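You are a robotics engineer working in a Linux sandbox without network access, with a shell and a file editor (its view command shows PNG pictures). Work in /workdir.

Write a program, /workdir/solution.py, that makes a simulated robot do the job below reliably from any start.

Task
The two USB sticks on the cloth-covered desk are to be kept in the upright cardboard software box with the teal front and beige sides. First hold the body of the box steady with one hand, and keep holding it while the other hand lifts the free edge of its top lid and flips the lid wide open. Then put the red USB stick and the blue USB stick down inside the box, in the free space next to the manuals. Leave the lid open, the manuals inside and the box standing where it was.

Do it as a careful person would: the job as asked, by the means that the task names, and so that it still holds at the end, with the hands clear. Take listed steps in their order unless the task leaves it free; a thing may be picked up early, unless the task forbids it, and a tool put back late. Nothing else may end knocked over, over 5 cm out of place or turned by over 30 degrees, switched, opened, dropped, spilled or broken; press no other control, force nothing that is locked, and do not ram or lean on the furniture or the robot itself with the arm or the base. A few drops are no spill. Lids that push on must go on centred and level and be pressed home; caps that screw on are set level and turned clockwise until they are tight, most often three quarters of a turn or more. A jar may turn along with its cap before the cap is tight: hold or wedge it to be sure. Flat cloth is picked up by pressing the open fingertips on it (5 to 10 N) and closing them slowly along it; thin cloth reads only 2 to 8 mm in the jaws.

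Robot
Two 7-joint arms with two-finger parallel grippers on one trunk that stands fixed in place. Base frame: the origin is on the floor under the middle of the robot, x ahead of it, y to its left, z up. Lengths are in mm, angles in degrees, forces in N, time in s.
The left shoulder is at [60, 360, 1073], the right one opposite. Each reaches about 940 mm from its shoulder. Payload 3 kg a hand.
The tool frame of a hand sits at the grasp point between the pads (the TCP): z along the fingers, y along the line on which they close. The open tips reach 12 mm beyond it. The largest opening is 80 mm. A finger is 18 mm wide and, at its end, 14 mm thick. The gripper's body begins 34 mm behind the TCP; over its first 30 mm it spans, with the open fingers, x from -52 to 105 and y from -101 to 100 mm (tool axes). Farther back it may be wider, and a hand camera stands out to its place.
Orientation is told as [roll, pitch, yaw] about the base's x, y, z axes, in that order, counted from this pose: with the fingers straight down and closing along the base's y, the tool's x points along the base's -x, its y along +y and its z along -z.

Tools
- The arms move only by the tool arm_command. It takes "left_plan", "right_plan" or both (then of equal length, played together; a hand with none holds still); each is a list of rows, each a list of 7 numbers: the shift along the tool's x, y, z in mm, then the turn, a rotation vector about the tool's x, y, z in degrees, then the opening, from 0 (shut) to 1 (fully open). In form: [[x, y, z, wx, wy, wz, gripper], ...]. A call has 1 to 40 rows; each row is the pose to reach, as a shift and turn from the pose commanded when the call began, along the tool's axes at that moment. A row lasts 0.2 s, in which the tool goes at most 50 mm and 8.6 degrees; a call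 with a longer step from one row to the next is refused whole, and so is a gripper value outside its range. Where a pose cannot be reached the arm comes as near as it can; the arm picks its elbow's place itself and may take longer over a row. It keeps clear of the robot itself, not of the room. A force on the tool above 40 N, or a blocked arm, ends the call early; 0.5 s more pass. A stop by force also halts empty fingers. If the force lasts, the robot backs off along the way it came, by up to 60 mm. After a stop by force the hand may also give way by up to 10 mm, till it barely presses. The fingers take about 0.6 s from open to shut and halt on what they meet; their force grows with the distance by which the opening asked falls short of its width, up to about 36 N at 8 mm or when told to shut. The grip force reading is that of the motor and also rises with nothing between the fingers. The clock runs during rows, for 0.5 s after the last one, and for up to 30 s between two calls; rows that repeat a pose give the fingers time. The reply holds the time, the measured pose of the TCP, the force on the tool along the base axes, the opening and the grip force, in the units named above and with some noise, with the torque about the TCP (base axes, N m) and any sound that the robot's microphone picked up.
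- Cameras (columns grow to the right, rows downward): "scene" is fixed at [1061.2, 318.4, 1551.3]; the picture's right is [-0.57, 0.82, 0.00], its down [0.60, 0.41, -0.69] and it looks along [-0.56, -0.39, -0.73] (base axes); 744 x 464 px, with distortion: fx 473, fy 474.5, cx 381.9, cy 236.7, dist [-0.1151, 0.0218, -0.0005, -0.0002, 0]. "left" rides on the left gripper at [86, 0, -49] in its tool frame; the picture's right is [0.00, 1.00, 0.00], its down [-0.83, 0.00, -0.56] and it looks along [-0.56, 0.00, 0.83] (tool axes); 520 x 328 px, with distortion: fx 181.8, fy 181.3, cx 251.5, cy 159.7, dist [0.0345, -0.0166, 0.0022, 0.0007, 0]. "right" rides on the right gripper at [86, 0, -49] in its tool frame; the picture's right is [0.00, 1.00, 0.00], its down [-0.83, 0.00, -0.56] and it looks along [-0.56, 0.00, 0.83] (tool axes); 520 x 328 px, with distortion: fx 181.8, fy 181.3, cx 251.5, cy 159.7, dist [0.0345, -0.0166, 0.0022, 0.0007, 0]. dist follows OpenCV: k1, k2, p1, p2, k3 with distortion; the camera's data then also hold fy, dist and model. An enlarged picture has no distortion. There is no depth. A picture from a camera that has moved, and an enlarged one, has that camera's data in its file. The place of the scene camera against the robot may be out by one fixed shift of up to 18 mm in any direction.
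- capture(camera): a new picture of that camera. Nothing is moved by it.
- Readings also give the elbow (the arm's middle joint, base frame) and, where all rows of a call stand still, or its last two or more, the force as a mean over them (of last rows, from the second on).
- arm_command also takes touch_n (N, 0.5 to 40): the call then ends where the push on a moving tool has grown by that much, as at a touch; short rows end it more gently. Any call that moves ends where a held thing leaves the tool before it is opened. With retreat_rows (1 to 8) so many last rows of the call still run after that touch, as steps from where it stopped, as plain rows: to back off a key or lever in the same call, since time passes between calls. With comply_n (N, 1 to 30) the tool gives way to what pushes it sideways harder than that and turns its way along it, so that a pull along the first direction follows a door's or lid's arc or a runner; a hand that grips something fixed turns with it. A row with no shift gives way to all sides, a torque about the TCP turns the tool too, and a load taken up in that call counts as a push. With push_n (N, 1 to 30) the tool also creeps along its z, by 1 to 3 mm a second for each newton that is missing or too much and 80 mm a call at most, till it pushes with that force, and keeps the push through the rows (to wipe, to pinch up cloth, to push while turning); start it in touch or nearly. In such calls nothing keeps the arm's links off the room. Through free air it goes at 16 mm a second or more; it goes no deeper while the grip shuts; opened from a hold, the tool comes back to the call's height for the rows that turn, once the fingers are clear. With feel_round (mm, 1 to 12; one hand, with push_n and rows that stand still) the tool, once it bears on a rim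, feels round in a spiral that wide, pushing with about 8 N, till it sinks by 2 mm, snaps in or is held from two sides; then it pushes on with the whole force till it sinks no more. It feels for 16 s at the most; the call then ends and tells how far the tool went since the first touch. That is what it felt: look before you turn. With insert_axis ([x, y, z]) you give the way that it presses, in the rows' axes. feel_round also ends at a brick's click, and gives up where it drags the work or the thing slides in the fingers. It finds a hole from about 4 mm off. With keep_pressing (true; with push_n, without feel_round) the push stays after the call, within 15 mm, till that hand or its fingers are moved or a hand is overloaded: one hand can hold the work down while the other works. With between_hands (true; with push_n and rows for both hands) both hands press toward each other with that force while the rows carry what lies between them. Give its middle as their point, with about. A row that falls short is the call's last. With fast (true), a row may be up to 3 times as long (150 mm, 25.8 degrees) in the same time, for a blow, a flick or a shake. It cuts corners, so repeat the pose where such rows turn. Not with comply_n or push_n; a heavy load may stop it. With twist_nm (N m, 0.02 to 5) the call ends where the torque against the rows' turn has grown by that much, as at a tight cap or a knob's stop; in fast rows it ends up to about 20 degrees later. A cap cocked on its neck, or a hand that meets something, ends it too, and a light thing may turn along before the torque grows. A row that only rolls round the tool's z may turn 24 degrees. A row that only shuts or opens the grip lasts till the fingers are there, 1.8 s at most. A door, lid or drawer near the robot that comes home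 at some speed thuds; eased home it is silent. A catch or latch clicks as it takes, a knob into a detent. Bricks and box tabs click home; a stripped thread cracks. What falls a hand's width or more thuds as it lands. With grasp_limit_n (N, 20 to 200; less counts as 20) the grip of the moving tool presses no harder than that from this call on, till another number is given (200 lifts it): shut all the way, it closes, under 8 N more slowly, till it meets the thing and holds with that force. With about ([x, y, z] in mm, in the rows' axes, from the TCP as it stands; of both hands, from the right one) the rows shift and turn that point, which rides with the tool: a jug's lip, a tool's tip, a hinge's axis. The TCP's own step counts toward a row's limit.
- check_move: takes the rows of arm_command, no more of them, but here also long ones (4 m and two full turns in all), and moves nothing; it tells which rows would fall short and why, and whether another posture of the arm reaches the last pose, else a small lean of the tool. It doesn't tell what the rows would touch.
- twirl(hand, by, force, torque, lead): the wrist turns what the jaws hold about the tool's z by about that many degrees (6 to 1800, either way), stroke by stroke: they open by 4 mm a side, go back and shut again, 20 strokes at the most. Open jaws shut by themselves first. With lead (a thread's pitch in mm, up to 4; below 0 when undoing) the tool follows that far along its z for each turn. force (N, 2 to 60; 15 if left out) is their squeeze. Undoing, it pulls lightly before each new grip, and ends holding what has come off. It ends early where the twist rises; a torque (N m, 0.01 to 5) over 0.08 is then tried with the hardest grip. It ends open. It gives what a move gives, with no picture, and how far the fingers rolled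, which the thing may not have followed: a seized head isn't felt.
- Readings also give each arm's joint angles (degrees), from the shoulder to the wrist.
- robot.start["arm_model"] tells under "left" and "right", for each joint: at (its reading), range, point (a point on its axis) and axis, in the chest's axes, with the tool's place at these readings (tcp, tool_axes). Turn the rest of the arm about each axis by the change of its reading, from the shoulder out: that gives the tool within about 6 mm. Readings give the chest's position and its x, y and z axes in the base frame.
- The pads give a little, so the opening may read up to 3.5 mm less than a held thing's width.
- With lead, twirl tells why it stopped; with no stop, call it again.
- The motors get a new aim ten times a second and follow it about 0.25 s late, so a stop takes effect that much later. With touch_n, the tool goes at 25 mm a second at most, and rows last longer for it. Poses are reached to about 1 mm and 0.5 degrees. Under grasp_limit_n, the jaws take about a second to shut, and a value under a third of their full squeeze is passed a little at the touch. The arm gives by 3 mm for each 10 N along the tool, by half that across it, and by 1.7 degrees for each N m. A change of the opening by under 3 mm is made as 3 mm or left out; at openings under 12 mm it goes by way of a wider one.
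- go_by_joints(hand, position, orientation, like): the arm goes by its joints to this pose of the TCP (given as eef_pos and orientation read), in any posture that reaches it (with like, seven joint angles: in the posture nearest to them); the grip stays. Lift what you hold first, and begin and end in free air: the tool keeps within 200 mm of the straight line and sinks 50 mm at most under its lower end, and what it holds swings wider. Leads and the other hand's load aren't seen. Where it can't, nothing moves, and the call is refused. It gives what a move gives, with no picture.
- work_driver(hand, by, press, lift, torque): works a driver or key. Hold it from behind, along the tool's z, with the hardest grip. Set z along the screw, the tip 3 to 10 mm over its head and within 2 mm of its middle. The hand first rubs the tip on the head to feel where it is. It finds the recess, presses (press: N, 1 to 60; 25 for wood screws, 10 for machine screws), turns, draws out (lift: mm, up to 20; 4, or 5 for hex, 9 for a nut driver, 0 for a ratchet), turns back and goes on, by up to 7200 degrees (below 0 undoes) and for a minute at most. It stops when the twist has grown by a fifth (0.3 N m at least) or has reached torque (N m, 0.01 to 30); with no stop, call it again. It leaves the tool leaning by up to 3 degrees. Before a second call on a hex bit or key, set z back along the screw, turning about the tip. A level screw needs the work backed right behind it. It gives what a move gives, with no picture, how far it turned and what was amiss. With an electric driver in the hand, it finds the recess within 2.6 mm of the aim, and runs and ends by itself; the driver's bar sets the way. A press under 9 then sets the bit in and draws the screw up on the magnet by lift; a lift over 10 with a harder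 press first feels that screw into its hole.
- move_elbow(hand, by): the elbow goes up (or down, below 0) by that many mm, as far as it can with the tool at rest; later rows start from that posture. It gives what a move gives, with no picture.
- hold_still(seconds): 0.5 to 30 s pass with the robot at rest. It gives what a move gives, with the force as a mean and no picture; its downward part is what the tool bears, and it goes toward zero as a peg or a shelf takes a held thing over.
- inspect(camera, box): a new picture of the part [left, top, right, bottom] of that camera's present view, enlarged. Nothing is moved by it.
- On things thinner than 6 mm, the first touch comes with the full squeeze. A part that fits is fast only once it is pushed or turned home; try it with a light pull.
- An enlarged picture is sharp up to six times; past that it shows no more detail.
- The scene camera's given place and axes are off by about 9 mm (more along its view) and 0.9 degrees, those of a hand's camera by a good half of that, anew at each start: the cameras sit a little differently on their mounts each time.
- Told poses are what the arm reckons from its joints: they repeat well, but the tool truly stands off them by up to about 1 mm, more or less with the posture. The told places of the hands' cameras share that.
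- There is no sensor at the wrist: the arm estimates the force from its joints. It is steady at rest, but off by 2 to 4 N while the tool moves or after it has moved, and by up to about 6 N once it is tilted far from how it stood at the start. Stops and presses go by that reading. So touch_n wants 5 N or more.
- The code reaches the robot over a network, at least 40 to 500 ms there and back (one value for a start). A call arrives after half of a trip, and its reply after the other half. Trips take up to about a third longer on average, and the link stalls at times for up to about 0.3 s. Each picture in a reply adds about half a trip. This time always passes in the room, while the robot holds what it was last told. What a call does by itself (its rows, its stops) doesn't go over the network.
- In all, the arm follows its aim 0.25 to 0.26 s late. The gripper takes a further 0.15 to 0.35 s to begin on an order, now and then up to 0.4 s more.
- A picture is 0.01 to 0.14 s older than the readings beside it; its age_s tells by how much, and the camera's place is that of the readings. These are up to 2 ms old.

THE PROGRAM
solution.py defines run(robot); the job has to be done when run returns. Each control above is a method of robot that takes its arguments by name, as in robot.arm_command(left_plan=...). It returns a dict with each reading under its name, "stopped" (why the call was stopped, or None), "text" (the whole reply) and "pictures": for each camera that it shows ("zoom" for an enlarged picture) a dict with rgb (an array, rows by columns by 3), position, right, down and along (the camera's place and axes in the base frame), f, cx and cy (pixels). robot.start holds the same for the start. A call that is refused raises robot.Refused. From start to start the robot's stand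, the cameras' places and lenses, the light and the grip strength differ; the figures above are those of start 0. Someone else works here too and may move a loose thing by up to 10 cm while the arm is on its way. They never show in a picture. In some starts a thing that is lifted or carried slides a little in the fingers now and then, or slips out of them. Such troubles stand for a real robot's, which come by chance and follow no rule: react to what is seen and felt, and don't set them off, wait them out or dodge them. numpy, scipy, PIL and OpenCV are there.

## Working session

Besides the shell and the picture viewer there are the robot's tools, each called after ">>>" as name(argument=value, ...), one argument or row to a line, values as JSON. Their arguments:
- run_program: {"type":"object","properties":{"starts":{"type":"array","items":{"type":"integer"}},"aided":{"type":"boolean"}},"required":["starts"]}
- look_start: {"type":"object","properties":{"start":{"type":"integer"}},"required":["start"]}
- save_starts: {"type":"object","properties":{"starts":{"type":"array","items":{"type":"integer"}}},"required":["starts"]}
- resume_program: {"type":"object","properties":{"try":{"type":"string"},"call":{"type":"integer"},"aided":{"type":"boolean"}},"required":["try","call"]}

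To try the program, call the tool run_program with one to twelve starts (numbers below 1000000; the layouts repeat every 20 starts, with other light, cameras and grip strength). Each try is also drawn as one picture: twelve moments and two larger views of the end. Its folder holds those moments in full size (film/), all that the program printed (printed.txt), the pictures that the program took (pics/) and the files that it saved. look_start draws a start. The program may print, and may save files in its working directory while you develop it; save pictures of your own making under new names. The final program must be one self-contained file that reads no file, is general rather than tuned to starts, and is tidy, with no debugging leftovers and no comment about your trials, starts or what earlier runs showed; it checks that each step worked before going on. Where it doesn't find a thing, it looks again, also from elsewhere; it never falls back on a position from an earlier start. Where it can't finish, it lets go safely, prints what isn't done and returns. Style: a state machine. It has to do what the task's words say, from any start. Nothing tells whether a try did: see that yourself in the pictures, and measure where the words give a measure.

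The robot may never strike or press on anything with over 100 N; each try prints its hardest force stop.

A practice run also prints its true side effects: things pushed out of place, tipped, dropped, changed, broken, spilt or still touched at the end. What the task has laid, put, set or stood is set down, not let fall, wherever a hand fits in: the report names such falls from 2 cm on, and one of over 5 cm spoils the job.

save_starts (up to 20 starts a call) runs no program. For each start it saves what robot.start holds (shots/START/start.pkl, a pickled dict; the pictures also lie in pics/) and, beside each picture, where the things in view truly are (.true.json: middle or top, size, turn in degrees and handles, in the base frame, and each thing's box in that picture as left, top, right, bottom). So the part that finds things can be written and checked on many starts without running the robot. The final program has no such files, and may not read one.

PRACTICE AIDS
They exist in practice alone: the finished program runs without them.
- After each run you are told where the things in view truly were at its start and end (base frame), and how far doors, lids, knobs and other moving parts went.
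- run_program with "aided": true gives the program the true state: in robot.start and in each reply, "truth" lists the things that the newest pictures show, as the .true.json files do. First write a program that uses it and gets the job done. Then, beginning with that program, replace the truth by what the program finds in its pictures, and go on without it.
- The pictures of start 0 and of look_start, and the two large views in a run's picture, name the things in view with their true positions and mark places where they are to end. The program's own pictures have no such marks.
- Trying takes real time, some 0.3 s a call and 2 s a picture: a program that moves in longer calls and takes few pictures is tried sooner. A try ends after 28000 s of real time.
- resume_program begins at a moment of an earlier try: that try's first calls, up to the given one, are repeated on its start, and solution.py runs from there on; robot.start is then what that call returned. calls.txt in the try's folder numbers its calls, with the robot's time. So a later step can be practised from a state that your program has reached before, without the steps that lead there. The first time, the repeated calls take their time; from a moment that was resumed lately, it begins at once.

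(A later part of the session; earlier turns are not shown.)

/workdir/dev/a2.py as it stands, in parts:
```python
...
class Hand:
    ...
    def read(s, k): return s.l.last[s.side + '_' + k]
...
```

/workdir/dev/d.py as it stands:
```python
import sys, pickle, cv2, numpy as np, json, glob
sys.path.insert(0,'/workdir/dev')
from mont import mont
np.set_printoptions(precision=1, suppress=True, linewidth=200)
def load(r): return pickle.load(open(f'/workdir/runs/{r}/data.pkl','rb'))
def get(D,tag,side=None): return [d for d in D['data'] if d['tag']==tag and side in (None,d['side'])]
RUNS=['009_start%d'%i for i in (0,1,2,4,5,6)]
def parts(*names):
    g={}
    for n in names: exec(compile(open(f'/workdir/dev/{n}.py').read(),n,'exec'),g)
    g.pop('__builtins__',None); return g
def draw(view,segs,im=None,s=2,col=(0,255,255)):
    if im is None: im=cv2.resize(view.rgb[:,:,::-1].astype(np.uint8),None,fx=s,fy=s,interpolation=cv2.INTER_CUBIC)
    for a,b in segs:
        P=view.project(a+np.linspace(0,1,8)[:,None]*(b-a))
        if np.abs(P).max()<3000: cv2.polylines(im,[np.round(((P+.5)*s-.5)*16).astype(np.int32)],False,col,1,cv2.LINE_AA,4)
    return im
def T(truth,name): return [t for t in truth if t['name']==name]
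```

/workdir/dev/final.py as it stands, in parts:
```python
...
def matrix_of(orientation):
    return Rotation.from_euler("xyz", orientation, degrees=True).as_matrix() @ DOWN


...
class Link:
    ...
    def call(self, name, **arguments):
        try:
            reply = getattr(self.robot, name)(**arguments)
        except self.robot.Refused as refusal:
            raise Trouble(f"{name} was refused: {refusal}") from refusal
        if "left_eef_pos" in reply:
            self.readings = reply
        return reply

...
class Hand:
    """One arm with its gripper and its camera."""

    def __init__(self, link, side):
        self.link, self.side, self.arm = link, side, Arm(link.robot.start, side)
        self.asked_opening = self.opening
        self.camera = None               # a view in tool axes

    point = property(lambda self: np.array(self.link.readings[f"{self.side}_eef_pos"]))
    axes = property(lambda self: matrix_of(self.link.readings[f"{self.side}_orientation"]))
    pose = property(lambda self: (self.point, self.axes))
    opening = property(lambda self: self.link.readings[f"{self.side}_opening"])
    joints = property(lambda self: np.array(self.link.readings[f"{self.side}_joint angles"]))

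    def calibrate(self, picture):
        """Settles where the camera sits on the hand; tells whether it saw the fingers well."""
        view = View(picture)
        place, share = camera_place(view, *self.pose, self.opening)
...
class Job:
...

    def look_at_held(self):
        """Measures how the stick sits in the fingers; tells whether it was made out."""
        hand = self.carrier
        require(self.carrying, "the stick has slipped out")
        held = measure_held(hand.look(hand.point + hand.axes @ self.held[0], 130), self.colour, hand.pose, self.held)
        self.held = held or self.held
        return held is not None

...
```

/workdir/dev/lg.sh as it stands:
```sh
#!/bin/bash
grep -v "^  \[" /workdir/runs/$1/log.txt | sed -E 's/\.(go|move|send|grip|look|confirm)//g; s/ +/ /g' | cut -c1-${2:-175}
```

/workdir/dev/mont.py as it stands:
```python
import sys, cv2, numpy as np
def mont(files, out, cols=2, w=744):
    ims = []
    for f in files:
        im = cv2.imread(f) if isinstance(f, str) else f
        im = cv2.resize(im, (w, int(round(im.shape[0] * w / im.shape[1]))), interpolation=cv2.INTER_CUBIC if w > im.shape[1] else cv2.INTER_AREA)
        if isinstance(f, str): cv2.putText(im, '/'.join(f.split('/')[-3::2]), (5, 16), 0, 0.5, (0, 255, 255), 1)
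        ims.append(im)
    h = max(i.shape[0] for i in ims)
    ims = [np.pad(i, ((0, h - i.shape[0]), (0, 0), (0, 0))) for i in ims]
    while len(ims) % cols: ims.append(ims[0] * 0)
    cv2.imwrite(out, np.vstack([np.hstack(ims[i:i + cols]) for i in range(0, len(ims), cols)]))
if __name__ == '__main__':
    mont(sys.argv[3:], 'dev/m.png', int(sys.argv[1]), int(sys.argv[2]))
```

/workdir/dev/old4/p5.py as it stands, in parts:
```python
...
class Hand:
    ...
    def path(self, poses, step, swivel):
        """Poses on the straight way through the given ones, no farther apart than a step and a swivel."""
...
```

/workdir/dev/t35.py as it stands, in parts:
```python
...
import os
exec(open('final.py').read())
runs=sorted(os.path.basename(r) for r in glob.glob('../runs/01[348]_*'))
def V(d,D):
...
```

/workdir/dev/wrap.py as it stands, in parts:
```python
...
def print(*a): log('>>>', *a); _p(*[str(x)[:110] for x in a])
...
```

>>> run_program(
  starts=[12,13,14,15,16,17,18,19],
  aided=true,
)

```text
start 12: the program ran to its end; ended at 202 s after 142 calls; force stops 0; side effects: none; picture: runs/020_start12/film.png
truly, at the start (base frame, mm): software box middle [650.0, -239.0, 868.0], turned 180.0 degrees; software box lid middle [650.0, -239.0, 937.0], turned to -0.0 degrees (shut 0.0, open 170.0); usb stick middle [815.0, 0.0, 755.0], turned -90.0 degrees; usb stick middle [575.0, 180.0, 755.0], turned -90.0 degrees; handbook cover middle [661.0, -220.0, 799.0], turned to -0.0 degrees (shut 0.0, open 175.0); handbook middle [660.0, -220.0, 787.0], turned -91.0 degrees; course book middle [660.0, -221.0, 762.0], turned -91.0 degrees
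truly, at the end (base frame, mm): software box middle [650.0, -239.0, 868.0], turned -180.0 degrees; software box lid middle [650.0, -296.0, 946.0], turned to 163.6 degrees (shut 0.0, open 170.0); usb stick middle [674.0, -256.0, 831.0], turned 0.0 degrees; usb stick middle [624.0, -256.0, 831.0], turned 1.0 degrees; right mouse button middle [663.0, 44.0, 774.0], slid to -0.0 (shut 0.0, open 1.0); computer mouse middle [627.0, 55.0, 770.0], turned -84.0 degrees; left mouse button middle [660.0, 74.0, 774.0], slid to -0.0 (shut 0.0, open 1.0); manual middle [650.0, -223.0, 867.0], turned -180.0 degrees; mouse mat middle [613.0, 32.0, 751.0], turned -90.0 degrees; manual middle [650.0, -239.0, 867.0], turned -180.0 degrees; handbook cover middle [661.0, -220.0, 799.0], turned to -0.0 degrees (shut 0.0, open 175.0); handbook middle [660.0, -220.0, 787.0], turned -91.0 degrees; course book cover middle [660.0, -221.0, 775.0], turned to -0.0 degrees (shut 0.0, open 175.0); course book middle [660.0, -221.0, 762.0], turned -91.0 degrees; mouse cord middle [794.0, 109.0, 753.0]; keypad enter key middle [645.0, 247.0, 759.0], slid to -0.0 (shut 0.0, open 2.0)
truly, parts that move: software box lid turns from 0 (shut) to 170 (open) degrees: -0 at the start, -0 to 163.6 on the way, 163.6 at the end; handbook cover turns from 0 (shut) to 175 (open) degrees: -0 at the start, -0 to -0 on the way, -0 at the end; right mouse button slides from 0 (shut) to 1 (open) mm: -0 at the start, -0 to -0 on the way, -0 at the end; scroll wheel turns from 0 (shut) to 360 (open) degrees: -0 at the start, -0 to -0 on the way, -0 at the end; left mouse button slides from 0 (shut) to 1 (open) mm: -0 at the start, -0 to -0 on the way, -0 at the end; keypad enter key slides from 0 (shut) to 2 (open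) mm: -0 at the start, -0 to -0 on the way, -0 at the end; keypad dot key slides from 0 (shut) to 2 (open) mm: -0 at the start, -0 to -0 on the way, -0 at the end; keypad plus key slides from 0 (shut) to 2 (open) mm: -0 at the start, -0 to -0 on the way, -0 at the end
plan [811.   1. 761.   0.]  left 0 28 8 0 10 
CHECK True 16.834126 []
plan [571. 181. 760.   0.]  left 0 28 0 0 10 
CHECK True 12.088908 []
Done: the lid is open and both sticks are in the box.
t 202.3

start 13: the program ran to its end; ended at 351 s after 201 calls; force stops 0; side effects: none; picture: runs/020_start13/film.png
truly, at the start (base frame, mm): software box middle [650.0, -239.0, 868.0], turned 180.0 degrees; software box lid middle [650.0, -239.0, 937.0], turned to -0.0 degrees (shut 0.0, open 170.0); usb stick middle [815.0, 0.0, 755.0], turned -90.0 degrees; usb stick middle [575.0, 180.0, 755.0], turned -90.0 degrees
truly, at the end (base frame, mm): software box middle [650.0, -240.0, 868.0], turned 180.0 degrees; software box lid middle [649.0, -296.0, 946.0], turned to 163.1 degrees (shut 0.0, open 170.0); usb stick middle [677.0, -256.0, 831.0], turned 0.0 degrees; usb stick middle [627.0, -255.0, 831.0], turned 0.0 degrees; right mouse button middle [664.0, 44.0, 774.0], slid to -0.0 (shut 0.0, open 1.0); computer mouse middle [627.0, 55.0, 770.0], turned -84.0 degrees; left mouse button middle [660.0, 74.0, 774.0], slid to -0.0 (shut 0.0, open 1.0); manual middle [650.0, -223.0, 867.0], turned 180.0 degrees; mouse mat middle [613.0, 32.0, 751.0], turned -90.0 degrees; manual middle [650.0, -240.0, 867.0], turned 180.0 degrees; handbook cover middle [661.0, -220.0, 799.0], turned to -0.0 degrees (shut 0.0, open 175.0); handbook middle [660.0, -220.0, 787.0], turned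 -91.0 degrees; course book cover middle [660.0, -221.0, 775.0], turned to -0.0 degrees (shut 0.0, open 175.0); course book middle [660.0, -221.0, 762.0], turned -91.0 degrees; mouse cord middle [794.0, 109.0, 753.0]; keypad enter key middle [645.0, 247.0, 759.0], slid to -0.0 (shut 0.0, open 2.0)
truly, parts that move: software box lid turns from 0 (shut) to 170 (open) degrees: -0 at the start, -0 to 163.1 on the way, 163.1 at the end; handbook cover turns from 0 (shut) to 175 (open) degrees: -0 at the start, -0 to -0 on the way, -0 at the end; right mouse button slides from 0 (shut) to 1 (open) mm: -0 at the start, -0 to -0 on the way, -0 at the end; scroll wheel turns from 0 (shut) to 360 (open) degrees: -0 at the start, -0 to -0 on the way, -0 at the end; left mouse button slides from 0 (shut) to 1 (open) mm: -0 at the start, -0 to -0 on the way, -0 at the end; keypad enter key slides from 0 (shut) to 2 (open) mm: -0 at the start, -0 to -0 on the way, -0 at the end; keypad dot key slides from 0 (shut) to 2 (open) mm: -0 at the start, -0 to -0 on the way, -0 at the end; keypad plus key slides from 0 (shut) to 2 (open) mm: -0 at the start, -0 to -0 on the way, -0 at the end
plan [810.  -2. 758.  -0.]  left 0 28 8 0 10 
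pick: the red stick is no longer where it was
plan [778. -52. 757.  -1.]  left 3 28 8 0 10 [810.  -2. 757.  -0.]
plan [807.  -8. 758.   9.]  left 0 28 0 0 10 
CHECK True 35.020355 []
plan [571. 178. 754.  -0.]  left 0 28 0 0 10 
carry: stopped in row 10 (left hand): the held thing left the tool; the commanded pose is now the measured one
plan [568. 177. 753.  -1.]  left 0 28 0 0 10 
CHECK True 40.724903 []
Done: the lid is open and both sticks are in the box.
t 350.9

start 14: the program ran to its end; ended at 195 s after 140 calls; force stops 0; side effects: none; picture: runs/020_start14/film.png
truly, at the start (base frame, mm): software box middle [650.0, -239.0, 868.0], turned 180.0 degrees; software box lid middle [650.0, -239.0, 937.0], turned to -0.0 degrees (shut 0.0, open 170.0); usb stick middle [815.0, 0.0, 755.0], turned -90.0 degrees; usb stick middle [575.0, 180.0, 755.0], turned -90.0 degrees; monitor screen middle [1017.0, 250.0, 1033.0], turned to -0.0 degrees (shut -6.0, open 15.0); left mouse button middle [660.0, 74.0, 774.0], slid to -0.0 (shut 0.0, open 1.0); keypad star key middle [710.0, 250.0, 765.0], slid to -0.0 (shut 0.0, open 2.0); keypad minus key middle [692.0, 249.0, 764.0], slid to -0.0 (shut 0.0, open 2.0); macro four key middle [726.0, 251.0, 767.0], slid to -0.0 (shut 0.0, open 2.0); keypad plus key middle [673.0, 248.0, 762.0], slid to -0.0 (shut 0.0, open 2.0); keypad slash key middle [709.0, 269.0, 765.0], slid to -0.0 (shut 0.0, open 2.0); keypad nine key middle [691.0, 268.0, 764.0], slid to -0.0 (shut 0.0, open 2.0); keypad enter key middle [645.0, 247.0, 759.0], slid to -0.0 (shut 0.0, open 2.0); macro three key middle [725.0, 270.0, 767.0], slid to -0.0 (shut 0.0, open 2.0); keypad six key middle [672.0, 267.0, 762.0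], slid to -0.0 (shut 0.0, open 2.0); right mouse button middle [663.0, 44.0, 774.0], slid to -0.0 (shut 0.0, open 1.0)
truly, at the end (base frame, mm): software box middle [650.0, -240.0, 868.0], turned -180.0 degrees; software box lid middle [650.0, -296.0, 945.0], turned to 164.5 degrees (shut 0.0, open 170.0); usb stick middle [639.0, -253.0, 813.0], turned -41.0 degrees; usb stick middle [604.0, -256.0, 836.0], turned -2.0 degrees; right mouse button middle [663.0, 44.0, 774.0], slid to -0.0 (shut 0.0, open 1.0); computer mouse middle [627.0, 55.0, 770.0], turned -84.0 degrees; left mouse button middle [660.0, 74.0, 774.0], slid to -0.0 (shut 0.0, open 1.0); manual middle [650.0, -223.0, 867.0], turned -180.0 degrees; mouse mat middle [613.0, 32.0, 751.0], turned -90.0 degrees; manual middle [650.0, -240.0, 867.0], turned -180.0 degrees; handbook cover middle [661.0, -220.0, 799.0], turned to -0.0 degrees (shut 0.0, open 175.0); handbook middle [660.0, -220.0, 787.0], turned -91.0 degrees; course book cover middle [660.0, -221.0, 775.0], turned to -0.0 degrees (shut 0.0, open 175.0); course book middle [660.0, -221.0, 762.0], turned -91.0 degrees; mouse cord middle [794.0, 109.0, 753.0]; keypad enter key middle [645.0, 247.0, 759.0], slid to -0.0 (shut 0.0, open 2.0)
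truly, parts that move: software box lid turns from 0 (shut) to 170 (open) degrees: -0 at the start, -0 to 164.5 on the way, 164.5 at the end; monitor screen turns from -6 (shut) to 15 (open) degrees: -0 at the start, -0 to -0 on the way, -0 at the end; left mouse button slides from 0 (shut) to 1 (open) mm: -0 at the start, -0 to -0 on the way, -0 at the end; keypad star key slides from 0 (shut) to 2 (open) mm: -0 at the start, -0 to -0 on the way, -0 at the end; keypad minus key slides from 0 (shut) to 2 (open) mm: -0 at the start, -0 to -0 on the way, -0 at the end; macro four key slides from 0 (shut) to 2 (open) mm: -0 at the start, -0 to -0 on the way, -0 at the end; keypad plus key slides from 0 (shut) to 2 (open) mm: -0 at the start, -0 to -0 on the way, -0 at the end; keypad slash key slides from 0 (shut) to 2 (open) mm: -0 at the start, -0 to -0 on the way, -0 at the end
plan [810.  -3. 756.  -0.]  left 0 28 8 0 10 
CHECK True 36.76097 []
plan [570. 178. 756.  -0.]  left 0 28 0 0 10 
CHECK False 29.673002 []
Done: the lid is open and both sticks are in the box.
t 194.9

start 15: the program ran to its end; ended at 208 s after 123 calls; force stops 0; side effects: none; picture: runs/020_start15/film.png
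truly, at the start (base frame, mm): software box middle [650.0, -239.0, 868.0], turned 180.0 degrees; software box lid middle [650.0, -239.0, 937.0], turned to -0.0 degrees (shut 0.0, open 170.0); usb stick middle [815.0, 0.0, 755.0], turned -90.0 degrees; usb stick middle [575.0, 180.0, 755.0], turned -90.0 degrees
truly, at the end (base frame, mm): software box middle [650.0, -240.0, 868.0], turned 180.0 degrees; software box lid middle [649.0, -297.0, 946.0], turned to 163.1 degrees (shut 0.0, open 170.0); usb stick middle [692.0, -258.0, 829.0], turned 0.0 degrees; usb stick middle [637.0, -257.0, 813.0], turned -139.0 degrees; right mouse button middle [663.0, 44.0, 774.0], slid to -0.0 (shut 0.0, open 1.0); computer mouse middle [627.0, 55.0, 770.0], turned -84.0 degrees; left mouse button middle [660.0, 74.0, 774.0], slid to -0.0 (shut 0.0, open 1.0); manual middle [650.0, -223.0, 867.0], turned 180.0 degrees; mouse mat middle [613.0, 32.0, 751.0], turned -90.0 degrees; manual middle [650.0, -240.0, 867.0], turned 180.0 degrees; handbook cover middle [661.0, -220.0, 799.0], turned to -0.0 degrees (shut 0.0, open 175.0); handbook middle [660.0, -220.0, 787.0], turned -91.0 degrees; course book cover middle [660.0, -221.0, 775.0], turned to -0.0 degrees (shut 0.0, open 175.0); course book middle [660.0, -221.0, 762.0], turned -91.0 degrees; mouse cord middle [794.0, 108.0, 753.0]; keypad enter key middle [645.0, 247.0, 759.0], slid to -0.0 (shut 0.0, open 2.0)
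truly, parts that move: software box lid turns from 0 (shut) to 170 (open) degrees: -0 at the start, -0 to 163.1 on the way, 163.1 at the end; handbook cover turns from 0 (shut) to 175 (open) degrees: -0 at the start, -0 to -0 on the way, -0 at the end; right mouse button slides from 0 (shut) to 1 (open) mm: -0 at the start, -0 to -0 on the way, -0 at the end; scroll wheel turns from 0 (shut) to 360 (open) degrees: -0 at the start, -0 to -0 on the way, -0 at the end; left mouse button slides from 0 (shut) to 1 (open) mm: -0 at the start, -0 to -0 on the way, -0 at the end; keypad enter key slides from 0 (shut) to 2 (open) mm: -0 at the start, -0 to -0 on the way, -0 at the end; keypad dot key slides from 0 (shut) to 2 (open) mm: -0 at the start, -0 to -0 on the way, -0 at the end; keypad plus key slides from 0 (shut) to 2 (open) mm: -0 at the start, -0 to -0 on the way, -0 at the end
plan [808.  -1. 759.   0.]  left 0 28 8 0 10 
CHECK True 25.422775 []
plan [568. 179. 755.   0.]  left 0 28 0 0 10 
CHECK True 65.06837 []
Done: the lid is open and both sticks are in the box.
t 207.8

start 16: the program ran to its end; ended at 364 s after 204 calls; force stops 0; side effects: none; picture: runs/020_start16/film.png
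truly, at the start (base frame, mm): software box middle [650.0, -239.0, 868.0], turned 180.0 degrees; software box lid middle [650.0, -239.0, 937.0], turned to -0.0 degrees (shut 0.0, open 170.0); usb stick middle [815.0, 0.0, 755.0], turned -90.0 degrees; usb stick middle [575.0, 180.0, 755.0], turned -90.0 degrees; monitor screen middle [1017.0, 250.0, 1033.0], turned to -0.0 degrees (shut -6.0, open 15.0); left mouse button middle [660.0, 74.0, 774.0], slid to -0.0 (shut 0.0, open 1.0); right mouse button middle [663.0, 44.0, 774.0], slid to -0.0 (shut 0.0, open 1.0); computer mouse middle [627.0, 55.0, 770.0], turned -84.0 degrees; keypad star key middle [710.0, 250.0, 765.0], slid to -0.0 (shut 0.0, open 2.0); keypad minus key middle [692.0, 249.0, 764.0], slid to -0.0 (shut 0.0, open 2.0); macro four key middle [726.0, 251.0, 767.0], slid to -0.0 (shut 0.0, open 2.0); keypad plus key middle [673.0, 248.0, 762.0], slid to -0.0 (shut 0.0, open 2.0); keypad enter key middle [645.0, 247.0, 759.0], slid to -0.0 (shut 0.0, open 2.0); keypad slash key middle [709.0, 269.0, 765.0], slid to -0.0 (shut 0.0, open 2.0); keypad nine key middle [691.0, 268.0, 764.0], slid to -0.0 (shut 0.0, open 2.0); macro three key middle [725.0, 270.0, 767.0], slid to -0.0 (shut 0.0, open 2.0)
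truly, at the end (base frame, mm): software box middle [650.0, -240.0, 868.0], turned -180.0 degrees; software box lid middle [650.0, -297.0, 946.0], turned to 162.6 degrees (shut 0.0, open 170.0); usb stick middle [672.0, -260.0, 831.0], turned -1.0 degrees; usb stick middle [624.0, -257.0, 831.0], turned 0.0 degrees; right mouse button middle [663.0, 44.0, 774.0], slid to -0.0 (shut 0.0, open 1.0); computer mouse middle [627.0, 55.0, 770.0], turned -84.0 degrees; left mouse button middle [660.0, 74.0, 774.0], slid to -0.0 (shut 0.0, open 1.0); manual middle [650.0, -224.0, 867.0], turned -180.0 degrees; mouse mat middle [613.0, 32.0, 751.0], turned -90.0 degrees; manual middle [650.0, -240.0, 867.0], turned -180.0 degrees; handbook cover middle [661.0, -220.0, 799.0], turned to -0.0 degrees (shut 0.0, open 175.0); handbook middle [660.0, -220.0, 787.0], turned -91.0 degrees; course book cover middle [660.0, -221.0, 775.0], turned to -0.0 degrees (shut 0.0, open 175.0); course book middle [660.0, -221.0, 762.0], turned -91.0 degrees; mouse cord middle [794.0, 108.0, 753.0]; keypad enter key middle [645.0, 247.0, 759.0], slid to -0.0 (shut 0.0, open 2.0)
truly, parts that move: software box lid turns from 0 (shut) to 170 (open) degrees: -0 at the start, -0 to 162.6 on the way, 162.6 at the end; monitor screen turns from -6 (shut) to 15 (open) degrees: -0 at the start, -0 to -0 on the way, -0 at the end; left mouse button slides from 0 (shut) to 1 (open) mm: -0 at the start, -0 to -0 on the way, -0 at the end; right mouse button slides from 0 (shut) to 1 (open) mm: -0 at the start, -0 to -0 on the way, -0 at the end; keypad star key slides from 0 (shut) to 2 (open) mm: -0 at the start, -0 to -0 on the way, -0 at the end; keypad minus key slides from 0 (shut) to 2 (open)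 mm: -0 at the start, -0 to -0 on the way, -0 at the end; macro four key slides from 0 (shut) to 2 (open) mm: -0 at the start, -0 to -0 on the way, -0 at the end; keypad plus key slides from 0 (shut) to 2 (open) mm: -0 at the start, -0 to -0 on the way, -0 at the end
plan [808.   0. 754.  -0.]  left 0 28 16 0 10 
pick: the red stick is no longer where it was
plan [796. -55. 756. -12.]  left 0 12 16 -6 10 [808.   0. 756.  -0.]
plan [808.   3. 759.  16.]  left 0 28 0 0 10 
carry: stopped in row 10 (left hand): the held thing left the tool; the commanded pose is now the measured one
plan [808.   2. 758.  19.]  left 0 28 0 0 10 
CHECK True 24.56085 []
plan [568. 180. 755.   0.]  left 0 28 0 0 10 
CHECK True 34.13412 []
Done: the lid is open and both sticks are in the box.
t 363.7

start 17: the program ran to its end; ended at 229 s after 124 calls; force stops 0; side effects: none; picture: runs/020_start17/film.png
truly, at the start (base frame, mm): software box middle [650.0, -239.0, 868.0], turned 180.0 degrees; software box lid middle [650.0, -239.0, 937.0], turned to -0.0 degrees (shut 0.0, open 170.0); usb stick middle [815.0, 0.0, 755.0], turned -90.0 degrees; usb stick middle [575.0, 180.0, 755.0], turned -90.0 degrees
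truly, at the end (base frame, mm): software box middle [650.0, -239.0, 868.0], turned 179.0 degrees; software box lid middle [649.0, -296.0, 946.0], turned to 163.5 degrees (shut 0.0, open 170.0); usb stick middle [639.0, -253.0, 813.0], turned -90.0 degrees; usb stick middle [603.0, -254.0, 848.0], turned -26.0 degrees; right mouse button middle [663.0, 44.0, 774.0], slid to -0.0 (shut 0.0, open 1.0); computer mouse middle [627.0, 55.0, 770.0], turned -84.0 degrees; left mouse button middle [660.0, 74.0, 774.0], slid to -0.0 (shut 0.0, open 1.0); manual middle [650.0, -223.0, 867.0], turned 179.0 degrees; mouse mat middle [613.0, 32.0, 751.0], turned -90.0 degrees; manual middle [650.0, -239.0, 867.0], turned 179.0 degrees; handbook cover middle [661.0, -220.0, 799.0], turned to -0.0 degrees (shut 0.0, open 175.0); handbook middle [660.0, -220.0, 787.0], turned -91.0 degrees; course book cover middle [660.0, -221.0, 775.0], turned to -0.0 degrees (shut 0.0, open 175.0); course book middle [660.0, -221.0, 762.0], turned -91.0 degrees; mouse cord middle [794.0, 109.0, 753.0]; keypad enter key middle [645.0, 247.0, 759.0], slid to -0.0 (shut 0.0, open 2.0)
truly, parts that move: software box lid turns from 0 (shut) to 170 (open) degrees: -0 at the start, -0 to 163.5 on the way, 163.5 at the end; handbook cover turns from 0 (shut) to 175 (open) degrees: -0 at the start, -0 to -0 on the way, -0 at the end; course book cover turns from 0 (shut) to 175 (open) degrees: -0 at the start, -0 to -0 on the way, -0 at the end; right mouse button slides from 0 (shut) to 1 (open) mm: -0 at the start, -0 to -0 on the way, -0 at the end; scroll wheel turns from 0 (shut) to 360 (open) degrees: -0 at the start, -0 to -0 on the way, -0 at the end; left mouse button slides from 0 (shut) to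 1 (open) mm: -0 at the start, -0 to -0 on the way, -0 at the end; keypad enter key slides from 0 (shut) to 2 (open) mm: -0 at the start, -0 to -0 on the way, -0 at the end; keypad dot key slides from 0 (shut) to 2 (open) mm: -0 at the start, -0 to -0 on the way, -0 at the end
plan [809.   3. 755.   0.]  left 0 28 8 0 10 
CHECK True 34.73939 []
plan [569. 182. 756.   0.]  left 0 28 0 0 10 
CHECK False 24.049469 []
Done: the lid is open and both sticks are in the box.
t 229.2

start 18: the program ran to its end; ended at 201 s after 124 calls; force stops 0; side effects: none; picture: runs/020_start18/film.png
truly, at the start (base frame, mm): software box middle [650.0, -239.0, 868.0], turned 180.0 degrees; software box lid middle [650.0, -239.0, 937.0], turned to -0.0 degrees (shut 0.0, open 170.0); usb stick middle [815.0, 0.0, 755.0], turned -90.0 degrees; usb stick middle [575.0, 180.0, 755.0], turned -90.0 degrees; monitor screen middle [1017.0, 250.0, 1033.0], turned to -0.0 degrees (shut -6.0, open 15.0)
truly, at the end (base frame, mm): software box middle [650.0, -241.0, 868.0], turned -179.0 degrees; software box lid middle [651.0, -298.0, 945.0], turned to 165.3 degrees (shut 0.0, open 170.0); usb stick middle [673.0, -260.0, 831.0], turned -1.0 degrees; usb stick middle [623.0, -261.0, 831.0], turned -1.0 degrees; right mouse button middle [663.0, 44.0, 774.0], slid to -0.0 (shut 0.0, open 1.0); computer mouse middle [627.0, 55.0, 770.0], turned -84.0 degrees; left mouse button middle [660.0, 74.0, 774.0], slid to -0.0 (shut 0.0, open 1.0); manual middle [650.0, -225.0, 867.0], turned -179.0 degrees; mouse mat middle [613.0, 32.0, 751.0], turned -90.0 degrees; manual middle [650.0, -241.0, 867.0], turned -179.0 degrees; handbook cover middle [661.0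, -220.0, 799.0], turned to -0.0 degrees (shut 0.0, open 175.0); handbook middle [660.0, -220.0, 787.0], turned -91.0 degrees; course book cover middle [660.0, -221.0, 775.0], turned to -0.0 degrees (shut 0.0, open 175.0); course book middle [660.0, -221.0, 762.0], turned -91.0 degrees; mouse cord middle [794.0, 109.0, 753.0]; keypad enter key middle [645.0, 247.0, 759.0], slid to -0.0 (shut 0.0, open 2.0)
truly, parts that move: software box lid turns from 0 (shut) to 170 (open) degrees: -0 at the start, -0 to 165.3 on the way, 165.3 at the end; monitor screen turns from -6 (shut) to 15 (open) degrees: -0 at the start, -0 to -0 on the way, -0 at the end; handbook cover turns from 0 (shut) to 175 (open) degrees: -0 at the start, -0 to -0 on the way, -0 at the end; right mouse button slides from 0 (shut) to 1 (open) mm: -0 at the start, -0 to -0 on the way, -0 at the end; scroll wheel turns from 0 (shut) to 360 (open) degrees: -0 at the start, -0 to -0 on the way, -0 at the end; left mouse button slides from 0 (shut) to 1 (open) mm: -0 at the start, -0 to -0 on the way, -0 at the end; keypad enter key slides from 0 (shut) to 2 (open) mm: -0 at the start, -0 to -0 on the way, -0 at the end; keypad dot key slides from 0 (shut) to 2 (open) mm: -0 at the start, -0 to -0 on the way, -0 at the end
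plan [808.   1. 755.   0.]  left 0 28 8 0 10 
CHECK True 27.30967 []
plan [568. 180. 755.   0.]  left 0 28 0 0 10 
CHECK True 18.80172 []
Done: the lid is open and both sticks are in the box.
t 200.7

start 19: the program ran to its end; ended at 591 s after 375 calls; force stops 0; side effects: none; picture: runs/020_start19/film.png
truly, at the start (base frame, mm): software box middle [650.0, -239.0, 868.0], turned 180.0 degrees; software box lid middle [650.0, -239.0, 937.0], turned to -0.0 degrees (shut 0.0, open 170.0); usb stick middle [815.0, 0.0, 755.0], turned -90.0 degrees; usb stick middle [575.0, 180.0, 755.0], turned -90.0 degrees
truly, at the end (base frame, mm): software box middle [650.0, -240.0, 868.0], turned 180.0 degrees; software box lid middle [649.0, -297.0, 945.0], turned to 164.9 degrees (shut 0.0, open 170.0); usb stick middle [686.0, -274.0, 944.0], turned -158.0 degrees; usb stick middle [606.0, -259.0, 829.0], turned -1.0 degrees; right mouse button middle [663.0, 44.0, 774.0], slid to -0.0 (shut 0.0, open 1.0); computer mouse middle [627.0, 55.0, 770.0], turned -84.0 degrees; left mouse button middle [660.0, 74.0, 774.0], slid to -0.0 (shut 0.0, open 1.0); manual middle [650.0, -224.0, 867.0], turned 180.0 degrees; mouse mat middle [613.0, 32.0, 751.0], turned -90.0 degrees; manual middle [650.0, -240.0, 867.0], turned 180.0 degrees; handbook cover middle [661.0, -220.0, 799.0], turned to -0.0 degrees (shut 0.0, open 175.0); handbook middle [660.0, -220.0, 787.0], turned -91.0 degrees; course book cover middle [660.0, -221.0, 775.0], turned to -0.0 degrees (shut 0.0, open 175.0); course book middle [660.0, -221.0, 762.0], turned -91.0 degrees; mouse cord middle [794.0, 108.0, 753.0]; keypad enter key middle [645.0, 247.0, 759.0],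 slid to -0.0 (shut 0.0, open 2.0)
truly, parts that move: software box lid turns from 0 (shut) to 170 (open) degrees: -0 at the start, -0 to 164.9 on the way, 164.9 at the end; handbook cover turns from 0 (shut) to 175 (open) degrees: -0 at the start, -0 to -0 on the way, -0 at the end; right mouse button slides from 0 (shut) to 1 (open) mm: -0 at the start, -0 to -0 on the way, -0 at the end; scroll wheel turns from 0 (shut) to 360 (open) degrees: -0 at the start, -0 to -0 on the way, -0 at the end; left mouse button slides from 0 (shut) to 1 (open) mm: -0 at the start, -0 to -0 on the way, -0 at the end; keypad enter key slides from 0 (shut) to 2 (open) mm: -0 at the start, -0 to -0 on the way, -0 at the end; keypad dot key slides from 0 (shut) to 2 (open) mm: -0 at the start, -0 to -0 on the way, -0 at the end; keypad plus key slides from 0 (shut) to 2 (open) mm: -0 at the start, -0 to -0 on the way, -0 at the end
plan [808.  -1. 756.  -0.]  left 0 28 8 0 10 
carry: stopped in row 4 (left hand): the held thing left the tool; the commanded pose is now the measured one
plan [808.  -1. 751.   8.]  left 0 28 8 0 10 
carry: stopped in row 13 (left hand): the held thing left the tool; the commanded pose is now the measured one
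plan [722. -77. 759.  53.]  left 2 35 16 0 10 
insert: the stick has slipped out
CHECK False 147.59975 [np.float64(0.5742076873779297)]
The red stick is not in the gap.
find_stick: the red stick did not stay where it was
find_stick: the red stick did not stay where it was
find_stick: the red stick did not stay where it was
find_stick: the red stick did not stay where it was
find_stick: the red stick did not stay where it was
find_stick: given up
plan [568. 179. 757.  -0.]  left 0 28 0 0 10 
CHECK True 24.198633 []
Not done: put the red stick in the box
t 590.8
```

```bash
cd /workdir/dev; cat > t36.py <<'E'
from d import *
import os
exec(open('final.py').read())
for r in sorted(os.path.basename(r) for r in glob.glob('../runs/'+sys.argv[1])):
    D=load(r); out=[]
    for d in D['data']:
        if 'look_at_held' in d['tag']:
            R=d['read']; s=d['side']; p=np.array(R[s+'_eef_pos']); A=matrix_of(R[s+'_orientation'])
            tr=T(d['truth'] or [],'usb stick')
            if not tr: continue
            t=min(tr,key=lambda t:np.linalg.norm(t['centre']-p)); c=(t['centre']-p)@A
            tilt=t['tilt']
            out.append('%s%s%s/%d'%(d['colour'][0],d['tag'][0],np.round(c).astype(int).tolist(),tilt))
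    print(r[4:],' '.join(out).replace(', ',','))
E
python t36.py '0[12][80]_*'; cd ..; dev/lg.sh 020_start19 150 > /tmp/l.txt; grep -n -A14 "left 2\|quarter=2" /tmp/l.txt | tail -n 3 | cut -c1-120; grep -E "carry|insert|measure_held|TRUE usb" /tmp/l.txt | sed -n 1,32p | cut -c1-135
```

```text
start0 
start10 rc[9,2,17]/90 ri[10,0,17]/5 bc[10,1,17]/90 bi[10,-1,18]/0
start11 rc[10,1,17]/90 ri[10,-1,17]/1 bc[9,1,16]/90 bi[9,-1,17]/0
start2 rc[11,0,17]/90 ri[11,0,18]/1 bc[10,0,16]/90 bi[10,0,17]/0
start7 bc[11,-1,17]/90 bi[11,0,17]/0
start8 rc[10,0,17]/90 ri[10,-1,18]/1 bc[9,1,17]/90 bi[9,-1,17]/5
start9 
start12 rc[9,0,16]/90 ri[9,-2,17]/1 bc[10,0,17]/90 bi[10,-1,18]/0
start13 rc[8,0,16]/90 ri[8,0,15]/5 bc[10,0,16]/90 bi[9,0,17]/3
start14 rc[9,0,17]/90 ri[9,0,17]/1 bc[9,-1,17]/90 bi[10,1,16]/0
start15 rc[9,-1,16]/90 ri[9,0,15]/1 bc[9,0,16]/90 bi[9,-1,17]/5
start16 rc[11,0,17]/90 ri[9,0,17]/3 bc[11,0,16]/90 bi[15,0,19]/1
start17 rc[9,0,17]/90 ri[8,-1,17]/1 bc[10,0,16]/90 bi[7,-1,18]/2
start18 rc[9,0,17]/90 ri[11,-1,18]/1 bc[10,1,17]/90 bi[10,-1,18]/0
start19 rc[10,0,18]/90 rc[-7,0,22]/110 ri[-7,0,22]/160 bc[9,0,17]/90 bi[10,-1,20]/3
143- measure_held (array([-1.9, 0.6, 24.9]), np.float64(-145.0)) 0.1s
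144-t=249.2 carry.travel ar l [ 728.9 -68.6 1092.3] [ 0 35 69] F [ 1 -1 -3] o 17.5 e [ 338 236 1191] 
145- CHECK_MOVE every row is in reach
 TRUE usb stick [815.0, 0.0, 755.0] -90.0 90
 TRUE usb stick [575.0, 180.0, 755.0] -90.0 90
t=129.3 carry ar l [799.2 -0.5 851.4] [ 0 28 -172] F [ 0 0 -2] o 0.0 e [ 331 210 1177] STOP stopped in row 4 (left hand): the held thin
>>> carry: stopped in row 4 (left hand): the held thing left the tool; the commanded pose is now the measured one
t=175.4 carry ar l [800.9 -0.8 997. ] [ 0 28 -164] F [ 0 2 -3] o 18.2 e [ 309 220 1231] 
 TRUE usb stick [818.0, 4.0, 986.0] -73.0 90
 measure_held (array([ 5. , 0.2, 14. ]), np.float64(28.0)) 0.1s
t=180.3 carry.travel ar l [ 693.9 -9.7 1002. ] [ 12 -48 -109] F [ 3 -1 -2] o 0.0 e [ 297 319 1294] STOP stopped in row 13 (left hand): 
>>> carry: stopped in row 13 (left hand): the held thing left the tool; the commanded pose is now the measured one
 TRUE usb stick [727.0, -71.0, 758.0] -36.0 96
t=246.4 carry ar l [729.5 -68.6 996.5] [ 0 35 69] F [ 2 -1 -2] o 17.5 e [ 333 233 1201] 
 TRUE usb stick [727.0, -75.0, 974.0] -21.0 110
 measure_held (array([-1.9, 0.6, 24.9]), np.float64(-145.0)) 0.1s
t=249.2 carry.travel ar l [ 728.9 -68.6 1092.3] [ 0 35 69] F [ 1 -1 -3] o 17.5 e [ 338 236 1191] 
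t=255.3 carry.travel ar l [ 672.5 -0.2 1096.6] [ 0 -55 -90] F [ 2 -3 -3] o 17.5 e [ 247 325 1338] 
t=257.4 insert ar l [ 673.5 -95.1 1004.6] [ 1 -55 -90] F [ 2 -1 -2] o 17.5 e [ 297 284 1285] 
t=260.2 insert.locate_box.view_from_above ar r [ 643.2 -257.4 1106.1] [ 0 0 180] F [ 0 -1 0] o 79.9 e [ 172 -319 1377] 
 TRUE usb stick [673.0, -117.0, 998.0] 179.0 160
t=263.0 insert.park go r [ 519.6 -561.2 1200.6] [ 0 0 180] F [ 1 -1 0] o 79.9 e [ 54 -440 1390] 
t=265.4 insert ar l [ 672.3 -234.5 1004.8] [ 0 -55 -90] F [ 2 -1 -1] o 17.5 e [ 313 206 1212] 
 TRUE usb stick [672.0, -257.0, 998.0] 179.0 160
 measure_held (array([-2. , 0.2, 24.5]), np.float64(-144.9)) 0.1s
t=268.4 insert ar l [ 672.5 -236.5 984.9] [ 0 -55 -90] F [ 2 -2 -2] o 17.5 e [ 316 204 1202] 
t=272.8 insert ar l [ 672.4 -236.2 951.6] [ 0 -55 -90] F [ 3 -2 -2] o 0.0 e [ 319 198 1188] STOP stopped in row 17 (left hand): the hel
>>> insert: the stick has slipped out
 TRUE usb stick [686.0, -274.0, 944.0] -158.0 104
t=552.6 carry ar l [558.9 179.2 996.3] [ 0 28 180] F [ 1 1 -3] o 18.2 e [ 105 312 1393] 
 TRUE usb stick [575.0, 179.0, 986.0] -90.0 90
 measure_held (array([ 3.3, 0.5, 13.7]), np.float64(27.9)) 0.1s
t=558.5 carry.travel ar l [ 623.6 -11.9 1000.9] [ 0 -62 -90] F [ 2 -1 -4] o 18.2 e [ 292 405 1298] 
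t=560.3 insert ar l [ 622.1 -107.6 1001.4] [ 0 -62 -90] F [ 3 -3 -3] o 18.2 e [ 319 352 1272] 
t=563.9 insert.locate_box.view_from_above ar r [ 643.1 -258.8 1106.1] [ 0 0 180] F [ 0 -1 0] o 79.9 e [ 171 -319 1377] 
```

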